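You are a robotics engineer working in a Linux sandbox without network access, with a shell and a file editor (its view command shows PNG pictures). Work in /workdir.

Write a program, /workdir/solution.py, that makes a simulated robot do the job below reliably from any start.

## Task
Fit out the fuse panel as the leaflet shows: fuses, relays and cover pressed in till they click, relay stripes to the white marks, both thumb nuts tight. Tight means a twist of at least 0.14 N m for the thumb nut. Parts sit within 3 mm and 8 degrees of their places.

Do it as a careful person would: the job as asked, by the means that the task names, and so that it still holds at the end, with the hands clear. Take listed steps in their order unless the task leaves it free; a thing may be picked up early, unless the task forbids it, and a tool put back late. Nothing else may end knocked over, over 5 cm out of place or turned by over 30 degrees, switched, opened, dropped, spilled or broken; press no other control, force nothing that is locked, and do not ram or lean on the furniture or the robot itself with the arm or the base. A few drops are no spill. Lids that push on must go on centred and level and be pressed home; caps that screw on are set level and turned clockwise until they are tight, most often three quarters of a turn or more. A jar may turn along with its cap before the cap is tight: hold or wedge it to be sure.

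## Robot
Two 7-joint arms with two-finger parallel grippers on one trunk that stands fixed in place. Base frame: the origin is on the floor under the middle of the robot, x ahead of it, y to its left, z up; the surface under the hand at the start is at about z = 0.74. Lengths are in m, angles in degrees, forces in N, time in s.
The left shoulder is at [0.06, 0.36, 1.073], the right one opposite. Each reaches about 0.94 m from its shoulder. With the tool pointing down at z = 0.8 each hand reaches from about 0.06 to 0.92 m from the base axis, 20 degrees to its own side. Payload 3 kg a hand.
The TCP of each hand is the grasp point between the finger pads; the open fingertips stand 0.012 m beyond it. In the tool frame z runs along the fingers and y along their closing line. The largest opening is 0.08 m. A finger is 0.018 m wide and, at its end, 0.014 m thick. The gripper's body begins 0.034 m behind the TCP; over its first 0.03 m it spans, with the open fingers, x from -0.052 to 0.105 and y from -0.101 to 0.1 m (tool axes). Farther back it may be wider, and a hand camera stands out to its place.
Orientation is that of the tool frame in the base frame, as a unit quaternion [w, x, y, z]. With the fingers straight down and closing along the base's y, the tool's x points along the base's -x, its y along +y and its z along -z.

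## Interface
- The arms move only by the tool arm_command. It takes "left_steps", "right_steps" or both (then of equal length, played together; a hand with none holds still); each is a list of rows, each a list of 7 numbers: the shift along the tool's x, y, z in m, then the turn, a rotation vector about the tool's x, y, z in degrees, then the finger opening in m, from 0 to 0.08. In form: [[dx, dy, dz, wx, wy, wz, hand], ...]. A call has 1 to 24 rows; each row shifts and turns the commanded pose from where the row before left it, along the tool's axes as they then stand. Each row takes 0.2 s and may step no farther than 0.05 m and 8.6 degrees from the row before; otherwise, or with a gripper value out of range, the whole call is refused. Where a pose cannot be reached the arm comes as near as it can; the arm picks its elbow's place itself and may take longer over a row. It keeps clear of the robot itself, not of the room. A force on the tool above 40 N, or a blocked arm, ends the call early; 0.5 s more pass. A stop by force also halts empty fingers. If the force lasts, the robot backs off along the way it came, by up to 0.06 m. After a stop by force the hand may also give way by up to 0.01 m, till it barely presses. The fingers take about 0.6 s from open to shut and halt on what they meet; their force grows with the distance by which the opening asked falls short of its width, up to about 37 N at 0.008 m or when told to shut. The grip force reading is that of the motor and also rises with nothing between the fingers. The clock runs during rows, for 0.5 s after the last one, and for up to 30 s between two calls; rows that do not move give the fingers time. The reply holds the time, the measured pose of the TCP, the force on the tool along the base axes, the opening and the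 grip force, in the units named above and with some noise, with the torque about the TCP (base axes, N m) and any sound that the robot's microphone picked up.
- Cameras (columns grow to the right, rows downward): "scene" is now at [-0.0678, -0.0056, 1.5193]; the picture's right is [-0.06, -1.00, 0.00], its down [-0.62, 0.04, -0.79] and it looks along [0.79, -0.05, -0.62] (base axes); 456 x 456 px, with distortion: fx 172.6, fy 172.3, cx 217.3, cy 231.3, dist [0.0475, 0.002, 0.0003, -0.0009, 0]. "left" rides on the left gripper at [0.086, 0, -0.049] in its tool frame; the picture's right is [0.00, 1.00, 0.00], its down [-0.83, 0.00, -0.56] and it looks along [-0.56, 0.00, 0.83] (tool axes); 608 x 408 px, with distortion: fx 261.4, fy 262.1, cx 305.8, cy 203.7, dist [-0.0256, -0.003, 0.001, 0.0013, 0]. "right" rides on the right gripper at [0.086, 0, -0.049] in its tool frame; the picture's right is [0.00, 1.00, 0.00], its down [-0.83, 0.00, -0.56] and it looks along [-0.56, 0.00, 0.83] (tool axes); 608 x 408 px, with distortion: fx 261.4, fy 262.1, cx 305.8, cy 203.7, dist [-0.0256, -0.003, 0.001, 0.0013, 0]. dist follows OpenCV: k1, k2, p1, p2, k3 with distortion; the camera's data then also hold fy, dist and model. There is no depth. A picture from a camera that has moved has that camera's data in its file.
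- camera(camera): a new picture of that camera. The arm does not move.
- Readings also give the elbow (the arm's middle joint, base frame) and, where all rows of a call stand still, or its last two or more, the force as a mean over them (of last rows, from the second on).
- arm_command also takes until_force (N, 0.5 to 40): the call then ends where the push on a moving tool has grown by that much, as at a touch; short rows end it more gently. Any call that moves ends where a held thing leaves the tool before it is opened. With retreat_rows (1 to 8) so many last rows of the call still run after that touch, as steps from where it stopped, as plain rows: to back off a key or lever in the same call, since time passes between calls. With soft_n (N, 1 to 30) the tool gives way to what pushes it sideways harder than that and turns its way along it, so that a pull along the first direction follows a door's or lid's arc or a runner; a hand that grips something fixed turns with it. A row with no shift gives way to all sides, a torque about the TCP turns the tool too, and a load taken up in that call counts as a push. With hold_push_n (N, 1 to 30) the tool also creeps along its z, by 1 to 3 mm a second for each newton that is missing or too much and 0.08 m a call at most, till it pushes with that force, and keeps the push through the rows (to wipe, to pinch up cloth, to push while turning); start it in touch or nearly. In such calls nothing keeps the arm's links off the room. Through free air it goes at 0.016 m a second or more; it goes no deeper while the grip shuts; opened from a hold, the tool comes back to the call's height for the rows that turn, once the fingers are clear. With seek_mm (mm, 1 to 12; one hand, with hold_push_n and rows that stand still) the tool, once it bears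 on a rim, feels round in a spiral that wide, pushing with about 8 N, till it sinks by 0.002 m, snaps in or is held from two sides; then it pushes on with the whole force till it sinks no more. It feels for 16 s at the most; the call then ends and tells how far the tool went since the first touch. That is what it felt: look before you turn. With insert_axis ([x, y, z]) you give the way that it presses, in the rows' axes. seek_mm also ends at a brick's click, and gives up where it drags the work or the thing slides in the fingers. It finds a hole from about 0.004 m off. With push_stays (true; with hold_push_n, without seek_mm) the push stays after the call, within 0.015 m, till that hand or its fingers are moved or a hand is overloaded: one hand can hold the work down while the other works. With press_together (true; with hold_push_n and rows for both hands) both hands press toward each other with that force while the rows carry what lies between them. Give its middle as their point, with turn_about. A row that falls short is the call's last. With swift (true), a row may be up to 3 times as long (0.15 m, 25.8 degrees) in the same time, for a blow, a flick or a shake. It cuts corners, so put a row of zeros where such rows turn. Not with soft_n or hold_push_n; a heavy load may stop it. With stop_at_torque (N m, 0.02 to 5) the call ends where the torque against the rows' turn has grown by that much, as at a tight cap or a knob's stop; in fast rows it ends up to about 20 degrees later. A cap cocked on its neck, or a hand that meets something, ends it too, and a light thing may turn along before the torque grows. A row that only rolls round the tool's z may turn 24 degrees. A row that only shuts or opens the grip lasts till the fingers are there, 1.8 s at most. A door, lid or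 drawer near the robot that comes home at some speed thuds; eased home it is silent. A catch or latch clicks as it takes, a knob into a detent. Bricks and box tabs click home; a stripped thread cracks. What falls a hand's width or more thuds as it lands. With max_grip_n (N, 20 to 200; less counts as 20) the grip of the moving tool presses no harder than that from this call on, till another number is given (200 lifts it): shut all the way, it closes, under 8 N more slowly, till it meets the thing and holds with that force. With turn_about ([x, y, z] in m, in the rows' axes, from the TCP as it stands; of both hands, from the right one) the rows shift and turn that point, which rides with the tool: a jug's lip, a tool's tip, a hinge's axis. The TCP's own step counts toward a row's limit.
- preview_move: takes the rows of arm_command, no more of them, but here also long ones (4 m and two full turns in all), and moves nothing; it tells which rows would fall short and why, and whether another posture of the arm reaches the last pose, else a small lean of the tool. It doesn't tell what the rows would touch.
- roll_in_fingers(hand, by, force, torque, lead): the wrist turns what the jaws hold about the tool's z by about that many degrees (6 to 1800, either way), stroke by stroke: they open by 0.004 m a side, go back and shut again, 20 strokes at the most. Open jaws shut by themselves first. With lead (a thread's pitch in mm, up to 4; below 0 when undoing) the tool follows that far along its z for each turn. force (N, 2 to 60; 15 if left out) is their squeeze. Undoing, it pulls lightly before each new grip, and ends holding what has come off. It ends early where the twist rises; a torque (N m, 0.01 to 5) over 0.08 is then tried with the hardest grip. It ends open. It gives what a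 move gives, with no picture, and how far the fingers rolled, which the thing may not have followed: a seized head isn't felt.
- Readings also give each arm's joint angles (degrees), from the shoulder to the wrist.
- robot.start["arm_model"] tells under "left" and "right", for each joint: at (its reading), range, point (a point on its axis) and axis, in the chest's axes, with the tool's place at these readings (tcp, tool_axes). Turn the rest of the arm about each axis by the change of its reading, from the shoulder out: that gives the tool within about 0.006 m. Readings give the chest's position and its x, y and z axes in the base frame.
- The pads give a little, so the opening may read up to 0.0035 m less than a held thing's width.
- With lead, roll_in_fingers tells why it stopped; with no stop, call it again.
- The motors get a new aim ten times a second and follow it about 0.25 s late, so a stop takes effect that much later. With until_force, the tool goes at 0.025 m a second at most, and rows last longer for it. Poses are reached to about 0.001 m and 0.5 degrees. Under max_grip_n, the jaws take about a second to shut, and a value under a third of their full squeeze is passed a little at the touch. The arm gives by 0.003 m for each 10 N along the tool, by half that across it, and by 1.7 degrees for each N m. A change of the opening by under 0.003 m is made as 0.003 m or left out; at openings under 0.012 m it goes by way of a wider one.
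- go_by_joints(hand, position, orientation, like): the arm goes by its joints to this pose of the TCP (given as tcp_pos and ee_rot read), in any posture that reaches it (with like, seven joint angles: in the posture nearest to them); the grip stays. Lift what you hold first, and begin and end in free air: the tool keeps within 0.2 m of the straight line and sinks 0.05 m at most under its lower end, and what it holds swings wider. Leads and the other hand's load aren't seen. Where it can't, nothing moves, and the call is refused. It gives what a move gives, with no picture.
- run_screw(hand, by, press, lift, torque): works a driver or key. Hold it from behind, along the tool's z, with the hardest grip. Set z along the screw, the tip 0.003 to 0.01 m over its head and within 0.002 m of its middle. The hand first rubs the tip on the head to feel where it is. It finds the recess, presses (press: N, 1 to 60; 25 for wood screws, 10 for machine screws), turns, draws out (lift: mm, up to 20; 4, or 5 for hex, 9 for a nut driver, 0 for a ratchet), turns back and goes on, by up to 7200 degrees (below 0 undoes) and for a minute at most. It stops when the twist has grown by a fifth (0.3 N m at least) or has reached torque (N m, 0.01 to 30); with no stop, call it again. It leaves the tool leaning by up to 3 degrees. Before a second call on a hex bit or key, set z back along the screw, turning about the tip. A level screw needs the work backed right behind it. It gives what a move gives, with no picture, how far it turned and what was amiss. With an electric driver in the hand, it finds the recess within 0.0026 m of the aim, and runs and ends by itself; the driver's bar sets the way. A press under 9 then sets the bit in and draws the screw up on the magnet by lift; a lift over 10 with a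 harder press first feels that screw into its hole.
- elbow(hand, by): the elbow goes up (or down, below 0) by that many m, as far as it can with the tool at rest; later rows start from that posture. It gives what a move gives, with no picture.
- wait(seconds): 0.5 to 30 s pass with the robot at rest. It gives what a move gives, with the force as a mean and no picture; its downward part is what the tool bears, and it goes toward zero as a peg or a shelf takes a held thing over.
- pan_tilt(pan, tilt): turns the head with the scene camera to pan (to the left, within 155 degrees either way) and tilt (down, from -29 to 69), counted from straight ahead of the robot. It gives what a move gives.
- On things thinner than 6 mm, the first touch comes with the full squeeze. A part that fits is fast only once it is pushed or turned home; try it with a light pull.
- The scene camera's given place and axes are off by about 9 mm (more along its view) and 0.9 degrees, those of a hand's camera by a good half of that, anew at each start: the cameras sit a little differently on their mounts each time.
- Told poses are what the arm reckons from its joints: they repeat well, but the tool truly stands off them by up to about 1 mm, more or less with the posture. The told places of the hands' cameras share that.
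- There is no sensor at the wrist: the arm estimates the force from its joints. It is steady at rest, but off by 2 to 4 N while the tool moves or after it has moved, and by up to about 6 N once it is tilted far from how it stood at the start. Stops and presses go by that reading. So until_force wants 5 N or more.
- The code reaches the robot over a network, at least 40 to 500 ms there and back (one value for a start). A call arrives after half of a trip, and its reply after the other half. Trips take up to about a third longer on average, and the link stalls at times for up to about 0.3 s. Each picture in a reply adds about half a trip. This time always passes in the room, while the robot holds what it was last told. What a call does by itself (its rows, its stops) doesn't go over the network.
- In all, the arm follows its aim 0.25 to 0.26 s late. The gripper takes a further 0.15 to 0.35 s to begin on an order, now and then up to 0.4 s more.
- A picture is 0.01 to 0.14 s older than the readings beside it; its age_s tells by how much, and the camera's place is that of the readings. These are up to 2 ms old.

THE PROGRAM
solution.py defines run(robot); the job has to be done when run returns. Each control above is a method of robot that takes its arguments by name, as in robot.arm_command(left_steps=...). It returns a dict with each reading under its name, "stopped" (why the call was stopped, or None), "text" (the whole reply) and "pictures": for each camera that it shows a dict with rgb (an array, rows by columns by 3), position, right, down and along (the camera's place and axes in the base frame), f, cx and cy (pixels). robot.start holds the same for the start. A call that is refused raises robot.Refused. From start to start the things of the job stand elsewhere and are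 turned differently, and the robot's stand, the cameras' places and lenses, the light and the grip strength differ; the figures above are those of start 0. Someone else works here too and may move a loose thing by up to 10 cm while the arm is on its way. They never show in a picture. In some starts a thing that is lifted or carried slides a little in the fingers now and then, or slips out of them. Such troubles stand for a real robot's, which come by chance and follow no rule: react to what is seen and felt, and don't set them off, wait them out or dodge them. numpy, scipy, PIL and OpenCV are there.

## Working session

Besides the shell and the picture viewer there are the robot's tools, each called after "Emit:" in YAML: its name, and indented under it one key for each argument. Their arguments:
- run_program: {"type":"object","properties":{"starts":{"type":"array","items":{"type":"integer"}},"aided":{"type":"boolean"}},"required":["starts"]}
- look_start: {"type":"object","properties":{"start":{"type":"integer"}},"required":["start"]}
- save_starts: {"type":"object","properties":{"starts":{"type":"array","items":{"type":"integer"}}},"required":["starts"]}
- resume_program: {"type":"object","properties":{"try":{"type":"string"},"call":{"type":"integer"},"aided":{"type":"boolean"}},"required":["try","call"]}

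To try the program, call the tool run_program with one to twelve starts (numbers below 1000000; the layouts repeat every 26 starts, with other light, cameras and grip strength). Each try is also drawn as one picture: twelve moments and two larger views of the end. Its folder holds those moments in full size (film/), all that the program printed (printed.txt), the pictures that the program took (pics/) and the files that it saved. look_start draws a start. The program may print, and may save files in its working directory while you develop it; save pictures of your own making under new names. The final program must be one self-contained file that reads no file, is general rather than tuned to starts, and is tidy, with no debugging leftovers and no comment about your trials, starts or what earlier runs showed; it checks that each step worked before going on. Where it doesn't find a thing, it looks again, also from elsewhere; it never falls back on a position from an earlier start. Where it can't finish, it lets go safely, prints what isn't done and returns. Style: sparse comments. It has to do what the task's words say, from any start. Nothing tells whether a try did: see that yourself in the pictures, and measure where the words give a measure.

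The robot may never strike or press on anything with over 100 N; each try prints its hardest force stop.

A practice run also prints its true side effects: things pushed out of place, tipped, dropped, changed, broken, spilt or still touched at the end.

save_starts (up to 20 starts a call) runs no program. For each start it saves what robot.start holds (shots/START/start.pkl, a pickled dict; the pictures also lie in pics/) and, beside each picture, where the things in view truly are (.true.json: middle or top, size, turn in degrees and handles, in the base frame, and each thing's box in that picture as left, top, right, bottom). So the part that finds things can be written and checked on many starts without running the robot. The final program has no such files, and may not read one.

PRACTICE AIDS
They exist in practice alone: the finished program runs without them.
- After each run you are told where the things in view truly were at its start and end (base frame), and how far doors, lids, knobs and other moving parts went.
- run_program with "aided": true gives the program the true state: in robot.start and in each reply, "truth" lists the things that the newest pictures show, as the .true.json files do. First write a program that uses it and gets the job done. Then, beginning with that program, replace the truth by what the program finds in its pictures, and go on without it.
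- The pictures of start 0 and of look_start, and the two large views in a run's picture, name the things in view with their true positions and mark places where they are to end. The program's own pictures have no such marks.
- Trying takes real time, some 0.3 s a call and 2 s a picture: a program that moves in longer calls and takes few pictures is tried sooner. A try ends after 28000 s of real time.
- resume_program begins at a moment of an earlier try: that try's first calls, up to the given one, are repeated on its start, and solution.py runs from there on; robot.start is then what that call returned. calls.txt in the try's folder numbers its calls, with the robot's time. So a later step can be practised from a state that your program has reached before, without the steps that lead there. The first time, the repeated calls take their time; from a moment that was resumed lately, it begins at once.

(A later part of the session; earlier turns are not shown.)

```bash
cd /workdir && cat src/d_view.py src/e_find.py
```

```text
# ---------------------------------------------------------------- pictures

def placement(picture):
    axes = frame(np.transpose([picture['right'], picture['down'], picture['along']]))
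    return shift(picture['position']) @ spin(rotation_vector(axes))


def ramp(value, start, end):
    return np.clip((value - start) / (end - start), 0, 1)


class Camera:
    def __init__(self, picture, tool):
        self.told = inverse(tool) @ placement(picture)
        self.mount = self.told
        self.tint = np.ones(3, np.float32)


class View:
    """One picture of a hand camera, with the place it was taken from."""

    def __init__(self, picture, camera, opening):
        self.camera, self.opening = camera, opening
        self.tool = placement(picture) @ inverse(camera.told)
        self.rgb = picture['rgb'].astype(np.float32) / 255
        self.focal = np.array([picture['f'], picture.get('fy', picture['f'])])
        self.centre = np.array([picture['cx'], picture['cy']])
        self.dist = picture.get('dist', np.zeros(5))
        self.fingers = finger_boxes(opening).at(self.tool)
        self.maps = {}

    @property
    def pose(self):
        return self.tool @ self.camera.mount

    def project(self, points, pose=None):
        local = carry(inverse(self.pose if pose is None else pose), points)
        depth = np.maximum(local[..., 2], 1e-4)
        x, y = local[..., 0] / depth, local[..., 1] / depth
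        k1, k2, p1, p2, k3 = self.dist
        r2 = np.minimum(x * x + y * y, 3)
        gain = 1 + r2 * (k1 + r2 * (k2 + r2 * k3)) + 2 * (p1 * y + p2 * x)
        return np.stack([x * gain + p2 * r2, y * gain + p1 * r2], -1) * self.focal + self.centre

    def sample(self, image, points):
        pixels = self.project(points).astype(np.float32)
        count = pixels.size // 2
        padded = np.resize(pixels, (count // 512 + 1, 512, 2))
        values = cv2.remap(image, padded, None, cv2.INTER_LINEAR, borderMode=cv2.BORDER_REPLICATE)
        return values.reshape(-1, *image.shape[2:])[:count].reshape(pixels.shape[:-1] + image.shape[2:])

    def frames(self, points, margin=3):
        pixels = self.project(points)
        return ((pixels > margin) & (pixels < np.array(self.rgb.shape[1::-1]) - 1 - margin)).all(-1)

    def sees(self, points, screens=Boxes()):
        flat = np.reshape(points, (-1, 3))
        clear = self.frames(flat)
        clear[clear] = ~(screens + self.fingers).hide(flat[clear], spot(self.pose)).any(0)
        return clear.reshape(np.shape(points)[:-1])

    def grain(self, point):
        """Size of a pixel at that point."""
        return length(point - spot(self.pose)) / self.focal[0]

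    def white(self):
        """Colour of the bright, grey part of the picture, which is the table."""
        pixels = self.rgb[::4, ::4].reshape(-1, 3)
        level = pixels.min(1)
        low, high = np.percentile(level, [55, 85])
        return np.median(pixels[(level >= low) & (level <= high)], 0)

    def hsv(self):
        if 'hsv' not in self.maps:
            balanced = cv2.GaussianBlur(self.rgb, (0, 0), 0.7) / self.camera.tint
            self.maps['hsv'] = cv2.cvtColor(balanced / (self.white() / self.camera.tint).mean(), cv2.COLOR_RGB2HSV)
        return self.maps['hsv']

    def paint(self, name):
        """How well each pixel fits that paint, from 0 to 1."""
        if name not in self.maps:
            hue, saturation, value = cv2.split(self.hsv())
            middle, spread, saturations, values = PAINTS[name]
            match = ramp(np.abs((hue - middle + 180) % 360 - 180), spread + 8, spread)
            for channel, (a, b, c, d) in ((saturation, saturations), (value, values)):
                match = match * ramp(channel, a, b) * ramp(channel, d, c)
            self.maps[name] = match.astype(np.float32)
        return self.maps[name]


# Hue and its spread; then saturation and brightness, each as: none, full, full, none.
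PAINTS = {
    'black': (0, 180, (-1, 0, 2, 3), (-1, 0, 0.22, 0.42)),
    'slate': (0, 180, (-1, 0, 0.3, 0.5), (-1, 0, 0.7, 0.85)),
    'white': (0, 180, (-1, 0, 0.15, 0.35), (0.3, 0.55, 3, 4)),
    'glass': (198, 12, (0.04, 0.08, 0.22, 0.32), (0.3, 0.5, 3, 4)),
    'red': (358, 6, (0.3, 0.55, 2, 3), (0.12, 0.25, 3, 4)),
    'orange': (24, 5, (0.45, 0.7, 2, 3), (0.35, 0.7, 3, 4)),
    'yellow': (51, 5, (0.3, 0.6, 2, 3), (0.2, 0.45, 3, 4)),
    'green': (135, 15, (0.2, 0.45, 2, 3), (0.08, 0.18, 3, 4)),
    'blue': (221, 10, (0.3, 0.55, 2, 3), (0.06, 0.16, 3, 4)),
    'brown': (19, 5, (0.2, 0.42, 2, 3), (0.03, 0.08, 0.65, 0.9)),
    'copper': (22, 6, (0.3, 0.55, 2, 3), (0.15, 0.3, 3, 4)),
    'brass': (40, 6, (0.45, 0.68, 2, 3), (0.08, 0.2, 3, 4)),
    'blade': (36, 7, (0.25, 0.5, 2, 3), (0.08, 0.25, 3, 4)),
    'wood': (33, 9, (0.15, 0.3, 2, 3), (0.1, 0.25, 3, 4)),
}


class Overhead:
    """Maps of paints on level planes over the table, agreed between several views."""

    def __init__(self, views, cell):
        self.views, self.cell = views, cell
        self.xs, self.ys = np.arange(0.25, 1.08, cell), np.arange(-0.72, 0.72, cell)
        self.weights = {}

    def heat(self, paint, height):
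        points = grid(self.xs, self.ys, [height])
        if not self.weights:
            for view in self.views:
                self.weights[view] = np.maximum(unit(spot(view.pose) - points)[:, 2] - 0.45, 0) * view.sees(points)
        total = np.zeros(len(points))
        for view, weight in self.weights.items():
            total[weight > 0] += weight[weight > 0] * view.sample(view.paint(paint), points[weight > 0])
        return (total / (sum(self.weights.values()) + 0.03)).reshape(len(self.xs), -1).astype(np.float32)

    def locate(self, pieces, table, yaws, free=Boxes(), rim=0.012):
        """Level pose at which the pieces best cover their paints, clear of the given boxes; how well."""
        heats = [self.heat(piece.paint, table + piece.centre[2] + piece.half[2]) for piece in pieces]
        allowed = free.clearance(grid(self.xs, self.ys, [table + 2 * MM])).reshape(len(self.xs), -1) > 0
        steps = span(max(length(np.abs(p.centre[:2]) + p.half[:2]) for p in pieces) + 2 * rim, self.cell)
        best = -np.inf, None
        for yaw in yaws:
            local, response = carry(turn(Z, -yaw), grid(steps, steps, [0])), 0
            for piece, heat in zip(pieces, heats):
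                excess = (np.abs(local - piece.centre) - piece.half)[:, :2].max(1).reshape(len(steps), -1)
                inside, around = excess < 0, (excess > 0) & (excess < rim)
                kernel = inside / inside.sum() - around / around.sum()
                response += cv2.filter2D(heat * allowed, -1, kernel, borderType=cv2.BORDER_CONSTANT) / len(pieces)
            i, j = np.unravel_index(response.argmax(), response.shape)
            if response[i, j] > best[0]:
                best = response[i, j], shift([self.xs[i], self.ys[j], table]) @ turn(Z, yaw)
        return best[::-1]


def find_edges(view, shape, poses, reach, screens):
    """Along each contour normal: the offset to the likeliest edge and how strong that is."""
    k, e, points, normals = shape.outline(poses, spot(view.pose))
    shown = view.sees(points + 0.8 * MM * normals, screens)
    k, e, points, normals = k[shown], e[shown], points[shown], normals[shown]
    step = max(0.5 * view.grain(spot(poses[0])), reach / 12)
    offsets = span(max(reach, 2 * step) + 2 * step, step)
    line = points[:, None] + offsets[:, None] * normals[:, None]
    colours = view.sample(view.rgb, line)
    level = 0.15 + 0.5 * (colours[:, 2:] + colours[:, :-2]).max(-1) / 2
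    strength = length(colours[:, 2:] - colours[:, :-2]) / level
    for paint in set(shape.paints) - {''}:
        own = shape.paints[shape.owner[e]] == paint
        match = np.pad(view.sample(view.paint(paint), line[own]), ((0, 0), (3, 3)), 'edge')
        strength[own] *= 0.25 + 0.75 * ramp(match[:, :-8] - match[:, 8:], 0, 0.5)
    inner = strength[:, 1:-1]
    crest = (inner >= strength[:, :-2]) & (inner >= strength[:, 2:])
    best = (inner * crest * np.exp(-0.5 * (offsets[2:-2] / max(reach, 2 * step)) ** 2)).argmax(1)
    left, top, right = (strength[np.arange(len(best)), best + i] for i in range(3))
    fraction = np.clip(0.5 * (right - left) / np.maximum(2 * top - left - right, 1e-6), -0.5, 0.5)
    top = top * crest.any(1)
    return k, e, points, normals, offsets[best + 2] + fraction * step, top / (top + 0.15)


def align(views, shape, poses, slack, reaches, screens=Boxes(), axes=np.eye(4), floor=None):
    """Draw the poses' contours onto the pictures' edges. Slack: m and degrees, along the given axes."""
    basis = np.kron(np.eye(2), axes[:3, :3])
    prior = basis @ np.diag(np.r_[slack[:3], np.radians(slack[3:])] ** -2.0) @ basis.T
    first = poses = np.reshape(poses, (-1, 4, 4))
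    for reach in reaches:
        drift = np.hstack([spot(poses) - spot(first), rotation_vector(poses @ inverse(first))])
        matrix, pull = np.tile(prior, (len(poses), 1, 1)), -drift @ prior
        for view in views:
            k, e, points, normals, offset, strength = find_edges(view, shape, poses, reach, screens)
            grain = np.hypot(view.grain(spot(poses[0])), 0.4 * MM)
            weight = strength ** 2 * shape.size[e] / (4 * MM) / grain ** 2
            weight /= 1 + (offset / (0.35 * reach + 0.3 * grain)) ** 2
            slope = np.hstack([normals, np.cross(points - spot(poses)[k], normals)])
            share = (k == np.arange(len(poses))[:, None]) * weight
            matrix += (share @ (slope[:, :, None] * slope[:, None]).reshape(-1, 36)).reshape(-1, 6, 6)
            pull += share @ (slope * offset[:, None])
        if floor is not None:
            corners = carry(poses, shape.corners)
            lowest = corners[np.arange(len(poses)), corners[..., 2].argmin(1)]
            slope = np.hstack([np.tile(Z, (len(poses), 1)), np.cross(lowest - spot(poses), Z)])
            gap = floor - lowest[:, 2]
            weight = np.where(gap > 0, 0.5 * MM, 1.5 * MM - 0.5 * gap)[:, None] ** -2.0
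            matrix += weight[..., None] * slope[:, :, None] * slope[:, None]
            pull += weight * slope * gap[:, None]
        step = np.linalg.solve(matrix, pull[..., None])[..., 0]
        poses = frame((spin(step[:, 3:]) @ poses)[:, :3, :3], spot(poses) + step[:, :3])
    return poses


def rate(views, shape, poses, screens=Boxes()):
    """Evidence for each pose from edges and paints; near 1 for a perfect match, below 0 for none."""
    count, (edges, fill, shown) = len(poses), np.zeros((3, len(poses)))
    body = shape.pieces[0].half
    girth, area = 8 * length(body) / 3 ** 0.5 * 1.3, 2 * (body * np.roll(body, 1)).sum()
    for view in views:
        grain = np.hypot(view.grain(spot(poses[0])), 0.6 * MM)
        k, e, _, _, offset, strength = find_edges(view, shape, poses, 1.5 * grain, screens)
        edges += np.bincount(k, shape.size[e] * (strength / (1 + (offset / grain) ** 2) - 0.3), count) / girth
        k, f, points, areas = shape.surface(poses, spot(view.pose))
        areas = areas * view.sees(points, screens) / area * np.where(shape.face_owner[f] == 0, 1, 2)
        for paint in set(shape.paints) - {''}:
            own = shape.paints[shape.face_owner[f]] == paint
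            fill += np.bincount(k[own], areas[own] * (view.sample(view.paint(paint), points[own]) - 0.5), count)
        shown += view.sees(spot(poses), screens)
    return (edges + fill) / np.maximum(shown.max(), 1)


# ---------------------------------------------------------------- the panel's lettering

def ink_map(view, panel, xs, ys):
    points = carry(panel, grid(xs, ys, [PLATE_TOP * MM]))
    return view.sample(view.rgb, points).min(-1).reshape(len(xs), len(ys)), points.reshape(len(xs), -1, 3)


def match_lettering(view, panel, cell=0.001):
    """Where the labels seem to lie in this view, when the panel is only roughly known."""
    xs, ys = np.arange(-0.08, 0.1, cell), np.arange(-0.205, 0.135, cell)
    ink, points = ink_map(view, panel, xs, ys)
    ink = cv2.morphologyEx(ink, cv2.MORPH_TOPHAT, np.ones((7, 7))) * view.sees(points)
    ink = cv2.GaussianBlur(np.minimum(ink, 0.35), (0, 0), 1.5).astype(np.float32)
    margin, best = 28, (-np.inf, None)
    for yaw, scale in itertools.product(span(4.5, 1.5), (0.97, 1.0, 1.03)):
        centres = carry(turn(Z, yaw), LABEL_SPOTS * [scale, scale, 1])
        template = np.zeros((len(xs) - 2 * margin, len(ys) - 2 * margin), np.float32)
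        for centre, half in zip(centres, LABELS[:, 2:]):
            gap = np.maximum(np.abs(xs[margin:-margin, None] - centre[0]) - half[0],
                             np.abs(ys[margin:-margin] - centre[1]) - half[1])
            template += (gap < -0.003) * 2.0 - (gap < 0.001)
        response = cv2.matchTemplate(ink, template, cv2.TM_CCORR)
        peak = np.unravel_index(response.argmax(), response.shape)
        if response[peak] > best[0]:
            best = response[peak], centres + np.r_[np.subtract(peak, margin) * cell, 0]
    return best[1]


def read_labels(view, panel, centres, screens):
    """Indices of the labels in plain sight and the pixels of their centres."""
    found = []
    for i, (centre, half) in enumerate(zip(centres, LABELS[:, 2:])):
        inked = carry(panel, centre + grid([-1, 1], [-1, 0, 1], [1]) * [*half - 0.0015, 0.5 * MM])
        if not view.sees(inked, screens).all() or unit(spot(view.pose) - inked[0])[2] < 0.45:
            continue
        for _ in range(4):
            xs, ys = centre[0] + span(half[0], 0.3 * MM), centre[1] + span(half[1], 0.3 * MM)
            grey = ink_map(view, panel, xs, ys)[0]
            dark, light = np.percentile(grey, [20, 95])
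            ink = np.clip((grey - dark) / (light - dark + 1e-6) - 0.2, 0, 0.7) + 1e-9
            centre = np.array([ink.sum(1) @ xs / ink.sum(), ink.sum(0) @ ys / ink.sum(), centre[2]])
        if light - dark > 0.15 and ink[[0, -1]].mean(1).max() < 0.03 and ink[:, [0, -1]].mean(0).max() < 0.08:
            found.append((i, *view.project(carry(panel, centre))))
    found = np.reshape(found, (-1, 3))
    return found[:, 0].astype(int), found[:, 1:]


def adjust(views, readings, panel, mount_slack):
    """Fit the cameras' mounts and the panel's pose to the labels read in the views."""
    cameras = list(dict.fromkeys(view.camera for view in views))
    slack = np.r_[0.03, 0.03, 0.01, 0.1, np.tile([mount_slack] * 3 + [0.015] * 3, len(cameras)),
                  np.full(3 * len(views), 0.5 * MM)]

    def unpack(scaled):
        place, mounts, sways = np.split(scaled * slack, [4, 4 + 6 * len(cameras)])
        return (panel @ shift(place[:3]) @ spin(place[3] * Z),
                [c.mount @ shift(m[:3]) @ spin(m[3:]) for c, m in zip(cameras, mounts.reshape(-1, 6))],
                shift(sways.reshape(-1, 3)))

    def misses(scaled):
        pose, mounts, sways = unpack(scaled)
        spots = carry(pose, LABEL_SPOTS)
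        errors = np.concatenate([
            view.project(spots[index], sway @ view.tool @ mounts[cameras.index(view.camera)]) - pixels
            for view, (index, pixels), sway in zip(views, readings, sways)]).ravel() / 0.2
        return np.r_[errors / (1 + (errors / 2) ** 2) ** 0.25, scaled]

    result = least_squares(misses, np.zeros(len(slack)), method='lm', max_nfev=12 * len(slack))
    pose, mounts, _ = unpack(result.x)
    for camera, mount in zip(cameras, mounts):
        camera.mount = mount
    return pose, 0.2 * np.median(np.abs(result.fun[:-len(slack)]))


def pad_offset(views):
    """How far the finger pads seem to stand off their place in these views of one camera and opening."""
    still = copy.copy(views[0])
    still.rgb, still.maps = np.median([view.rgb for view in views], 0), {}
    still.tool, still.fingers = np.eye(4), Boxes()
    shape = pads(np.mean([view.opening for view in views]))
    return spot(align([still], shape, np.eye(4), [0.01] * 3 + [0.001] * 3, np.array([3, 2, 1.5, 1, 1]) * MM)[0])


# ---------------------------------------------------------------- finding parts

CUBE = frame(Rotation.create_group('O').as_matrix())
LYING, ON_EDGE, UPRIGHT = turn(Y, 90), turn(X, 90), turn(X, 180)
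LEVEL = np.array([0.01, 0.01, 0.004, 4, 4, 25])
FREE = np.array([0.01, 0.01, 0.01, 20, 20, 25])


class Kind:
    """A sort of part: its shape, the ways it can rest, and the turns that leave its body looking alike."""

    def __init__(self, name, shape, rests, yaws, twins):
        self.name, self.shape, self.twins = name, shape, np.reshape(twins, (-1, 4, 4))
        self.family = name.split()[-1]
        self.body = Shape(shape.pieces[0], pitch=5 if self.family != 'cover' else 10)
        self.paint = shape.pieces[0].paint
        self.rests = np.array([turn(Z, yaw) @ rest for rest in rests for yaw in yaws])
        self.height = -carry(rests[0], shape.corners)[:, 2].min()


def fuse(colour):
    return Kind(colour + ' fuse', fuse_shape(colour), [LYING, ON_EDGE, UPRIGHT], range(0, 180, 30),
                turn(X, [0, 90, 180, 270]))


def relay(colour):
    return Kind(colour + ' relay', relay_shape(colour), [LYING, turn(Y, 65), turn(Y, 115)], range(0, 180, 22), CUBE)


FUSES = {colour: fuse(colour) for colour in ('green', 'yellow', 'orange', 'blue', 'red')}
RELAYS = {colour: relay(colour) for colour in ('black', 'blue', 'brown')}
THUMB_NUT = Kind('thumb nut', NUT, [UPRIGHT], [0], turn(X, [0, 180]))
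MAIN_LINK = Kind('copper link', LINK, [UPRIGHT], range(0, 180, 15), turn(X, [0, 180]))
FUSE_COVER = Kind('fuse cover', COVER, [UPRIGHT], range(0, 180, 8), np.eye(4))


class Part:
    def __init__(self, kind, pose, merit):
        self.kind, self.pose, self.merit = kind, pose, merit

    @property
    def boxes(self):
        return self.kind.shape.boxes.at(self.pose)


def best_views(views, point, screens, count=4):
    ring = point + grid([-0.008, 0.008], [-0.008, 0.008], [0.003])
    worth = [view.sees(ring, screens).mean() ** 2 * unit(spot(view.pose) - point)[2] / view.grain(point)
             for view in views]
    return [views[i] for i in np.argsort(worth)[::-1][:count] if worth[i] > 0.25 * max(worth)]


def focus(views, kind, point, table):
    """The point near this one at which the kind's paint gathers in all the views."""
    points = grid(point[0] + span(0.015, 0.003), point[1] + span(0.015, 0.003),
                  table + kind.height + np.arange(0, 0.026, 0.003))
    ball = grid(*[span(0.0081, 0.004)] * 2, [0])
    ball = ball[length(ball) < 0.01]
    agreement = -2 * (points[:, 2] - table)
    for view in views:
        cloud = points[:, None] + 1.4 * ball @ view.pose[:3, :3].T
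        agreement += view.sample(view.paint(kind.paint), cloud).mean(1) / len(views)
    return points[agreement.argmax()]


def identify(views, kind, point, table, screens, hint=None):
    """The part of this kind that best explains the views near the point."""
    screens = screens.near(point, 0.06)
    views = best_views(views, point, screens)
    if not views:
        return Part(kind, shift(point), -1)
    poses = shift(point if kind.family in ('link', 'cover') else focus(views, kind, point, table)) @ kind.rests
    if hint is not None:
        poses = np.vstack([poses, hint[None]])
    poses = align(views, kind.body, poses, LEVEL, np.array([6, 5, 4]) * MM, screens, floor=table)
    poses = poses[np.argsort(-rate(views, kind.body, poses, screens))[:6]]
    poses = np.vstack([align(views, kind.body, poses, slack, np.array([4, 3, 2, 1.5]) * MM, screens, floor=table)
                       for slack in (LEVEL, FREE)])
    poses = poses[rate(views, kind.body, poses, screens).argmax()] @ kind.twins
    poses = poses[np.argsort(-rate(views, kind.shape, poses, screens))[:5]]
    poses = align(views, kind.shape, poses, FREE, np.array([3, 2, 1.5, 1]) * MM, screens, floor=table)
    merits = rate(views, kind.shape, poses, screens)
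    return Part(kind, poses[merits.argmax()], merits.max())


def blobs(overhead, kind, table, screens, count):
    """Places where a patch of the kind's paint and size stands out."""
    heat = overhead.heat(kind.paint, table + max(kind.height, 0.008))
    points = grid(overhead.xs, overhead.ys, [table + kind.height]).reshape(*heat.shape, 3)
    inner, outer = (cv2.GaussianBlur(heat, (0, 0), size / overhead.cell) for size in (0.006, 0.02))
    response = inner - outer
    peaks = (response == cv2.dilate(response, np.ones((7, 7)))) & (response > 0.1)
    points = points[peaks][np.argsort(-response[peaks])]
    return points[screens.clearance(points * [1, 1, 0] + Z * (table + 0.012)) > 0][:count]
```

```bash
cd /workdir && cat dev/log.py dev/t_survey.py dev/data.py dev/calib_test.py dev/find_test.py dev/old.py dev/pm.py tmp/t.py; ls runs tmp; cat shots/0/pics/*scene*.true.json | head -60
```

```text
# ---- development logging (never part of the final program)
import pickle as _pickle, time as _time, traceback as _tb
class _Logged:
    def __init__(s, robot):
        s._r = robot; s.start = robot.start; s.Refused = robot.Refused; s.calls = []; s.n = 0; s.t = 0
        s.f = open('trace.txt', 'w'); s.t0 = _time.time()
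        _pickle.dump(robot.start, open('start.pkl', 'wb'))
    def note(s, *a):
        print(f'[{len(s.calls)}]', *a, file=s.f, flush=True)
    def __getattr__(s, name):
        def call(**k):
            try:
                r = getattr(s._r, name)(**k)
            except s.Refused as e:
                s.note('REFUSED', name, str(e)[:300]); raise
            rec = {a: b for a, b in r.items() if a != 'pictures'}
            rec['call'] = name; rec['args'] = k
            if name == 'camera':
                p = dict(r['pictures'][k['camera']]); p.pop('rgb'); rec['picture'] = p; rec['n'] = s.n
                _pickle.dump(r['pictures'][k['camera']], open(f'p{s.n:03d}.pkl', 'wb'))
                s.calls.append(rec); s.note('  picture', s.n, k['camera']); s.n += 1
            else:
                h = k.get('hand') or ('left' if 'left_steps' in k else 'right')
                txt = ' | '.join(l for l in r['text'].split('\n') if not l.startswith(('left_', 'right_', 'chest', 'head', 'time_s', 'left joints', 'right joints')))
                rows = k.get(h + '_steps', [])
                opt = {a: b for a, b in k.items() if not a.endswith('_steps') and a not in ('hand', 'position', 'orientation', 'like')}
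                s.calls.append(rec)
                s.note(' ', name[:6], h[0], len(rows), rows[-1][6] if rows else '', opt or '', 't', r.get('time_s'), r.get(h + '_tcp_pos'), 'F', r.get(h + '_force'), 'Mz', r.get(h + '_moment', [0] * 3)[2], 'w', r.get(h + '_grip_width'),
                       'q', [round(v) for v in r.get(h + '_joint angles', [])], ('like ' + str([round(v) for v in k['like']])) if 'like' in k else '', txt[:260])
            return r
        return call
_run = run
def run(robot):
    global _LOG
    _LOG = _Logged(robot)
    try:
        _hooks(_LOG) if '_hooks' in globals() else None
        _run(_LOG)
    except Exception:
        _LOG.note(_tb.format_exc()); print(_tb.format_exc()[-1500:])
    finally:
        _LOG.note('real', round(_time.time() - _LOG.t0), 'cpu', round(_time.process_time()))
        _pickle.dump(_LOG.calls, open('calls.pkl', 'wb')); _LOG.f.close()
class Camera:
    def __init__(s, picture, tool):
        s.told = inverse(tool) @ frame(np.array([picture['right'], picture['down'], picture['along']]).T, picture['position'])
class View:
    def __init__(s,*a): pass
def run(robot):
    state=dict(robot.start); arms=[Arm(robot,h,state) for h in('left','right')]
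    def aim(a,target,dist,yaw,pitch):
        R=downward(yaw,pitch); cam=R@a.camera.told
        return shift(np.array(target)-cam[:3,2]*dist-spot(cam))@R
    def go(a,T):
        q,c=a.chain.solve(T); ok=a.swing(T,q[0]) if np.isfinite(c[0]) else None
        if not ok: print('FAIL',a.side,ok,np.round(spot(T),2))
        return ok
    def park(a): go(a,shift([.42,.42*a.sign,1.02])@downward(0))
    park(arms[1])
    for a in arms:
        s=a.sign; P=[.69,-.03,.76]
        for t,d,yaw,pitch in [([.54,.14*s,.74],.36,0,-20),([.62,.42*s,.74],.36,0,-20),([.76,.27*s,.74],.33,-90*s,-25),(P,.26,-100*s,8),(P,.28,-150*s,-30),(P,.25,-70*s,-30),(P,.26,10*s,8)]:
            if go(a,aim(a,t,d,yaw,pitch)): a.play([np.zeros(6)]); a.look()
        go(a,shift([.45,.25*s,.95])@downward(0)); a.play([np.zeros(6)]); a.look(); a.grip(.03); a.play([np.zeros(6)]); a.look(); a.grip(.08)
        park(a)
    robot.camera(camera='scene')
import pickle,glob,sys,numpy as np,cv2,time
sys.path.insert(0,'/workdir/dev')
from truth import truth
np.set_printoptions(suppress=True,precision=2,linewidth=200)
def calls(run): return pickle.load(open(f'/workdir/runs/{run}/calls.pkl','rb'))
def start(run): return pickle.load(open(f'/workdir/runs/{run}/start.pkl','rb'))
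def pic(run,n): return pickle.load(open(f'/workdir/runs/{run}/p{n:03d}.pkl','rb'))
def alltruth(run):
    th={}
    for c in calls(run):
        for t in c.get('truth',[]): th[(t['name'],tuple(t['centre']))]=t
    return [th[k] for k in sorted(th)]
def source(*parts): return ''.join(open(f).read() for f in sorted(glob.glob('/workdir/src/*.py')) if not parts or f.split('/')[-1][0] in parts)
import sys; sys.path.insert(0,'/workdir/dev')
from data import *
exec(source('a','c','d'))
def load(run):
    st=start(run); cams={}
    for h in('left','right'):
        w,x,y,z=st[h+'_ee_rot']; cams[h]=Camera(st['pictures'][h],frame(Rotation.from_quat([x,y,z,w]).as_matrix(),st[h+'_tcp_pos']))
    views=[];state=dict(st)
    for c in calls(run):
        if c['call']=='camera':
            h=c['args']['camera']
            if h!='scene': v=View(pic(run,c['n']),cams[h],state[h+'_grip_width']); v.n=c['n']; v.h=h; views.append(v)
        else: state.update(c)
    for c in cams.values():
        w=np.median([v.white()/v.white().mean() for v in views if v.camera is c],0); c.tint=w.astype('f4')
    return cams,views
def calib(run,verbose=True):
    cams,views=load(run); t=time.time()
    panel,q=Overhead(views,.005).locate(PANEL.pieces[:2],.74,span(40,2.5))
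    p0=panel
    use=[v for v in views if v.sees(carry(panel,LABEL_SPOTS)).sum()>=6 and v.grain(spot(panel))<1.45*MM]
    for rnd in range(3):
        R=[read_labels(v,panel,match_lettering(v,panel) if rnd==0 else LABEL_SPOTS,PANEL.boxes.at(panel) if rnd else Boxes()) for v in use]
        panel,err=adjust(use,R,panel,.008 if rnd<2 else 1e-4)
        if rnd==1:
            for h,c in cams.items(): c.mount=shift(-pad_offset([v for v in views if v.h==h and v.opening>.07]))@c.mount
        if verbose and rnd!=1: print('  ',[len(r[0]) for r in R],round(err,3),end='')
    if verbose:
        print('\n',run,round(q,2),spot(p0)*1e3,spot(panel)*1e3,round(heading(panel[:3,0]),2),round(time.time()-t,1),end=' ')
        for c in cams.values(): print(spot(c.mount)*1e3,np.degrees(rotation_vector(inverse(c.told)@c.mount)),end=' ')
        print()
    return cams,views,panel,use,R
if __name__=='__main__':
    for s in range(12): calib(f'013_start{s}')

def cached(run):
    import os
    f=f'/workdir/tmp/cal_{run}.pkl'
    if not os.path.exists(f):
        cams,views,panel,_,_=calib(run,False); pickle.dump(({h:c.mount for h,c in cams.items()},panel),open(f,'wb'))
    cams,views=load(run); m,panel=pickle.load(open(f,'rb'))
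    for h in cams: cams[h].mount=m[h]
    return views,panel
from calib_test import *
exec(source('e'))
KINDS=[(FUSES['green'],2),(FUSES['yellow'],3),(FUSES['orange'],1),(FUSES['blue'],1),(FUSES['red'],1),(RELAYS['black'],2),(RELAYS['blue'],1),(RELAYS['brown'],1),(THUMB_NUT,2)]
def centre(p):
    c=p.kind.shape.corners; return carry(p.pose,(c.min(0)+c.max(0))/2)
def draw(v,items,scale=2,crop=None):
    im=cv2.resize((v.rgb*255).astype('u1')[...,::-1],None,fx=scale,fy=scale,interpolation=cv2.INTER_CUBIC)
    for sh,P in items:
        k,e,p,n=sh.outline(P[None],spot(v.pose)); p=p[v.frames(p)]
        for u in (v.project(p)+.5)*scale-.5: cv2.circle(im,tuple(np.round(u).astype(int)),1,(255,0,255),-1)
    if crop is not None:
        c,half=crop; u=(v.project(c)+.5)*scale; h=half/v.grain(c)*scale
        im=cv2.resize(cv2.getRectSubPix(im,(int(2*h),int(2*h)),tuple(map(float,u))),(200,200))
    return im[::-1,::-1].copy()
if __name__=='__main__':
  for s in map(int,sys.argv[1:]):
    views,panel=cached(f'013_start{s}'); table=panel[2,3]; t=time.time(); T=truth(s)
    ov=Overhead(views,.003); fixed=PANEL.boxes.at(panel); racks=[]
    for sh,yaws in((FUSE_RACK,range(-90,90,5)),(RELAY_RACK,range(-45,45,5))):
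        P,q=ov.locate(sh.pieces[:1],table,yaws,fixed); P=align(best_views(views,spot(P)+Z*.02,Boxes()),sh,P,[.01,.01,1e-4,.01,.01,5],np.array([6,4,2,2])*MM)[0]
        fixed=fixed+sh.boxes.at(P); print(s,'rack',spot(P)*1e3,round(heading(P[:3,0]),1),round(q,2),end=' ')
    print(round(time.time()-t,1))
    for kind,n in KINDS:
        ps=[identify(views,kind,p,table,fixed) for p in blobs(ov,kind,table,fixed,n+3)]
        row=[]
        for p in sorted(ps,key=lambda p:-p.merit):
            tt=min([t for t in T if t['name']==kind.name],key=lambda t:length(t['centre']-centre(p))); d=length(tt['centre']-centre(p))*1e3
            tilt=np.degrees(np.arccos(-p.pose[2,2])); dy=(heading(p.pose[:3,2])-tt['yaw']+90)%180-90
            row.append(f"{p.merit:.2f} d{d:.1f} t{tilt-tt['tilt']:.0f} y{dy:.0f}" if d<15 else f"({p.merit:.2f} @{spot(p.pose)[0]:.2f},{spot(p.pose)[1]:.2f})")
        print('  ',kind.name,' | '.join(row))
    print('  time',round(time.time()-t,1))
from calib_test import *
VIEWS0,PANEL0=cached('013_start0'); CAM0={v.h:v.camera for v in VIEWS0}
def old(f):
    d=pickle.load(open(f'/workdir/runs/{f}.pkl','rb'))
    h=[k for k in d['pictures']][0]; return View(d['pictures'][h],CAM0[h],d[h+'_grip_width'])
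def rect(v,T,a,b,res=.1,step=5,gam=.7):
    "plane z=0 of frame T; rows x, cols y (mm)"
    xs=np.arange(a[0],a[1],res);ys=np.arange(b[0],b[1],res)
    uv=v.project(carry(T,grid(xs,ys,[0])*MM)).reshape(len(xs),len(ys),2).astype('f4')
    im=(255*cv2.remap(v.rgb,uv,None,cv2.INTER_CUBIC).clip(0,1)**gam).astype('u1')[...,::-1].copy()
    for x in np.arange(np.ceil(a[0]/step),a[1]/step)*step:
        cv2.putText(im,f'{x:.0f}',(0,int((x-a[0])/res)+4),0,.4,(255,0,255))
        for y in np.arange(np.ceil(b[0]/step),b[1]/step)*step: cv2.circle(im,(int(round((y-b[0])/res)),int(round((x-a[0])/res))),1,(255,0,255),-1)
    for y in np.arange(np.ceil(b[0]/step),b[1]/step)*step: cv2.putText(im,f'{y:.0f}',(int((y-b[0])/res)-8,10),0,.4,(255,0,255))
    return im
import sys,cv2,numpy as np,pickle
out,cols,scale,run=sys.argv[1],int(sys.argv[2]),float(sys.argv[3]),sys.argv[4]
ims=[]
for n in sys.argv[5:]:
    r=run
    if ':' in n: r,n=n.split(':')
    im=pickle.load(open(f'/workdir/runs/{r}/p{int(n):03d}.pkl','rb'))['rgb'][...,::-1]
    if im.shape[1]>500: im=im[::-1,::-1]
    im=cv2.resize(im.copy(),None,fx=scale,fy=scale,interpolation=cv2.INTER_CUBIC if scale>=1 else cv2.INTER_AREA)
    cv2.putText(im,n,(3,14),0,0.5,(255,0,255),1); ims.append(im)
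h=max(i.shape[0] for i in ims);w=max(i.shape[1] for i in ims)
ims=[cv2.copyMakeBorder(i,0,h-i.shape[0],0,w-i.shape[1],0) for i in ims]
while len(ims)%cols: ims.append(np.zeros_like(ims[0]))
cv2.imwrite(out,np.vstack([np.hstack(ims[i:i+cols]) for i in range(0,len(ims),cols)]))
import sys; sys.path.insert(0,'/workdir/dev')
from old import *
out=[]
vs=[v for v in VIEWS0]
def plane(x0,tilt): return shift([x0,.005,.74])@turn(Z,1)@turn(Y,tilt)
best=[]
for tilt in np.arange(20,40,1.):
  for x0 in np.arange(.858,.874,.001):
    P=carry(plane(x0,tilt),grid([0],np.arange(-.19,.19,.002),np.arange(.02,.2,.002)))
    S=[]
    for v in vs:
        ok=v.frames(P)
        if ok.mean()<.3 : continue
        g=v.sample(v.rgb,P).mean(-1).reshape(190,-1); g=g-cv2.GaussianBlur(g,(0,0),3); S.append((g*ok.reshape(190,-1)).ravel())
    S=np.array(S); best.append((((S.sum(0)**2).sum()-(S**2).sum())/(S**2).sum(),tilt,x0))
print(sorted(best)[-3:]); _,tilt,x0=max(best)
ys=np.arange(.24,-.24,-.0006); zs=np.arange(.33,-.02,-.0006)
P=carry(plane(x0,tilt),grid([0],ys,zs)).reshape(len(ys),len(zs),3).transpose(1,0,2)
S=[]
for v in vs+[old(f'004_start0/{n}') for n in ('l0','l1','l2') if __import__('os').path.exists(f'runs/004_start0/{n}.pkl')]:
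    g=v.sample(v.rgb,P)/v.white(); g[~v.sees(P)]=np.nan; S.append(g)
im=(np.nan_to_num(np.nanmedian(S,0))*220).clip(0,255).astype('u1')[...,::-1].copy()
for y in np.arange(-200,201,50):
    for z in np.arange(0,301,50):
        u=(int((.24-y*MM)/.0006),int((.33-z*MM)/.0006)); cv2.circle(im,u,2,(255,0,255),-1); cv2.putText(im,f'{y},{z}',(u[0]+2,u[1]-2),0,.3,(255,0,0))
cv2.imwrite('tmp/m.png',im)
runs:
002_start1
004_start0
005_start0
006_start0
006_start26
007_start0
008_start0
009_start0
010_start0
011_start0
012_start0
013_start0
013_start1
013_start10
013_start11
013_start2
013_start3
013_start4
013_start5
013_start6
013_start7
013_start8
013_start9

tmp:
ba_start0.pkl
ba_start26.pkl
cal_013_start0.pkl
cal_013_start1.pkl
cal_013_start10.pkl
cal_013_start11.pkl
cal_013_start2.pkl
cal_013_start3.pkl
cal_013_start4.pkl
cal_013_start5.pkl
cal_013_start6.pkl
cal_013_start7.pkl
cal_013_start8.pkl
cal_013_start9.pkl
g1.py
g2.py
m.png
m2.png
o0.png
o1.png
sheet.py
sheet_a.png
sheet_b.png
sheet_c.png
t.py
{"time_s": 0.0, "things": [{"name": "copper link", "centre": [0.556, -0.226, 0.755], "size": [0.02, 0.076, 0.003], "yaw": 7.0, "tilt": 0, "foot_top_z": [0.754, 0.757], "box": [243, 265, 257, 270]}, {"name": "green fuse", "centre": [0.492, 0.102, 0.744], "size": [0.009, 0.029, 0.034], "yaw": -103.0, "tilt": 88, "foot_top_z": [0.739, 0.749], "box": [187, 278, 195, 285]}, {"name": "yellow fuse", "centre": [0.795, 0.011, 0.749], "size": [0.009, 0.029, 0.034], "yaw": -16.0, "tilt": 100, "foot_top_z": [0.74, 0.758]}, {"name": "orange fuse", "centre": [0.525, 0.2, 0.744], "size": [0.009, 0.029, 0.034], "yaw": -134.0, "tilt": 88, "foot_top_z": [0.739, 0.749], "box": [168, 274, 176, 281]}, {"name": "yellow fuse", "centre": [0.45, -0.047, 0.744], "size": [0.009, 0.029, 0.034], "yaw": -106.0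, "tilt": 88, "foot_top_z": [0.739, 0.749], "box": [216, 284, 224, 290]}, {"name": "blue fuse", "centre": [0.464, 0.201, 0.744], "size": [0.009, 0.029, 0.034], "yaw": 6.0, "tilt": 88, "foot_top_z": [0.739, 0.749], "box": [168, 285, 174, 291]}, {"name": "green fuse", "centre": [0.53, -0.112, 0.744], "size": [0.009, 0.029, 0.034], "yaw": 139.0, "tilt": 88, "foot_top_z": [0.739, 0.749], "box": [227, 270, 235, 277]}, {"name": "red fuse", "centre": [0.491, 0.023, 0.744], "size": [0.009, 0.029, 0.034], "yaw": 84.0, "tilt": 88, "foot_top_z": [0.739, 0.749], "box": [202, 278, 209, 284]}, {"name": "yellow fuse", "centre": [0.552, 0.069, 0.744], "size": [0.009, 0.029, 0.034], "yaw": 139.0, "tilt": 88, "foot_top_z": [0.739, 0.749], "box": [194, 269, 202, 275]}, {"name": "black relay", "centre": [0.796, -0.27, 0.753], "size": [0.026, 0.026, 0.036], "yaw": -111.0, "tilt": 90, "foot_top_z": [0.74, 0.766], "box": [246, 236, 252, 242]}, {"name": "blue relay", "centre": [0.814, -0.154, 0.753], "size": [0.026, 0.026, 0.036], "yaw": 15.0, "tilt": 90, "foot_top_z": [0.74, 0.766], "box": [230, 236, 234, 241]}, {"name": "black relay", "centre": [0.674, -0.44, 0.753], "size": [0.026, 0.026, 0.036], "yaw": 157.0, "tilt": 90, "foot_top_z": [0.74, 0.766], "box": [278, 248, 283, 254]}, {"name": "brown relay", "centre": [0.879, -0.38, 0.753], "size": [0.026, 0.026, 0.036], "yaw": -90.0, "tilt": 90, "foot_top_z": [0.74, 0.766], "box": [260, 229, 265, 234]}, {"name": "thumb nut", "centre": [0.533, -0.365, 0.746], "size": [0.021, 0.021, 0.013], "yaw": -87.0, "tilt": 0, "foot_top_z": [0.74, 0.753]}, {"name": "thumb nut", "centre": [0.768, -0.4, 0.746], "size": [0.021, 0.021, 0.013], "yaw": 92.0, "tilt": 0, "foot_top_z": [0.74, 0.753]}, {"name": "fuse cover", "centre": [0.668, 0.388, 0.76], "size": [0.193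, 0.045, 0.04], "yaw": -3.0, "tilt": 0, "foot_top_z": [0.74, 0.78], "box": [133, 244, 153, 273]}]}
```

View /workdir/start0/pics/000_scene.png

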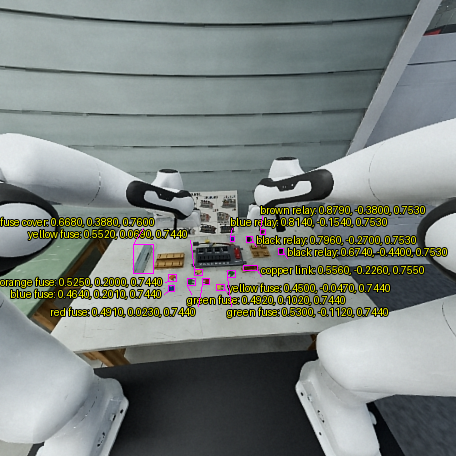

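```bash
cd /workdir && sed -i "s/^for v in vs+\[old.*$/for v in vs:/" tmp/t.py && python3 tmp/t.py && python3 dev/pm.py tmp/m2.png 4 0.62 013_start0 0 1 2 3 4 5 6 7 8 9 10 11 12 13 14 15; cat dev/truth.py
```

```text
[(np.float32(2.7889748), np.float64(33.0), np.float64(0.858)), (np.float32(2.8472242), np.float64(32.0), np.float64(0.859)), (np.float32(2.879869), np.float64(31.0), np.float64(0.86))]
import json
def truth(s):
    th={}
    for c in ('scene','left','right'):
        for t in json.load(open(f'/workdir/shots/{s}/pics/000_{c}.true.json'))['things']:
            th[(t['name'],tuple(t['centre']))]=t
    return [th[k] for k in sorted(th)]
if __name__=='__main__':
  import numpy as np
  for s in range(26):
    T=truth(s);print('--',s,len(T),end=' ')
    for t in T:
        c=t['centre'];r=min(np.hypot(c[0]-.06,c[1]-y) for y in(.36,-.36))
        nom={'fuse':(88,.744),'relay':(90,.753),'nut':(0,.746),'link':(0,.755),'cover':(0,.76)}[t['name'].split()[1]]
        if t['tilt']!=nom[0] or abs(c[2]-nom[1])>1e-4 or r>0.82: print(f"| {t['name']} {c} y{t['yaw']:.0f} t{t['tilt']} r{r:.2f}",end=' ')
    print()/workdir/tmp/t.py:22: RuntimeWarning: All-NaN slice encountered
  im=(np.nan_to_num(np.nanmedian(S,0))*220).clip(0,255).astype('u1')[...,::-1].copy()
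```

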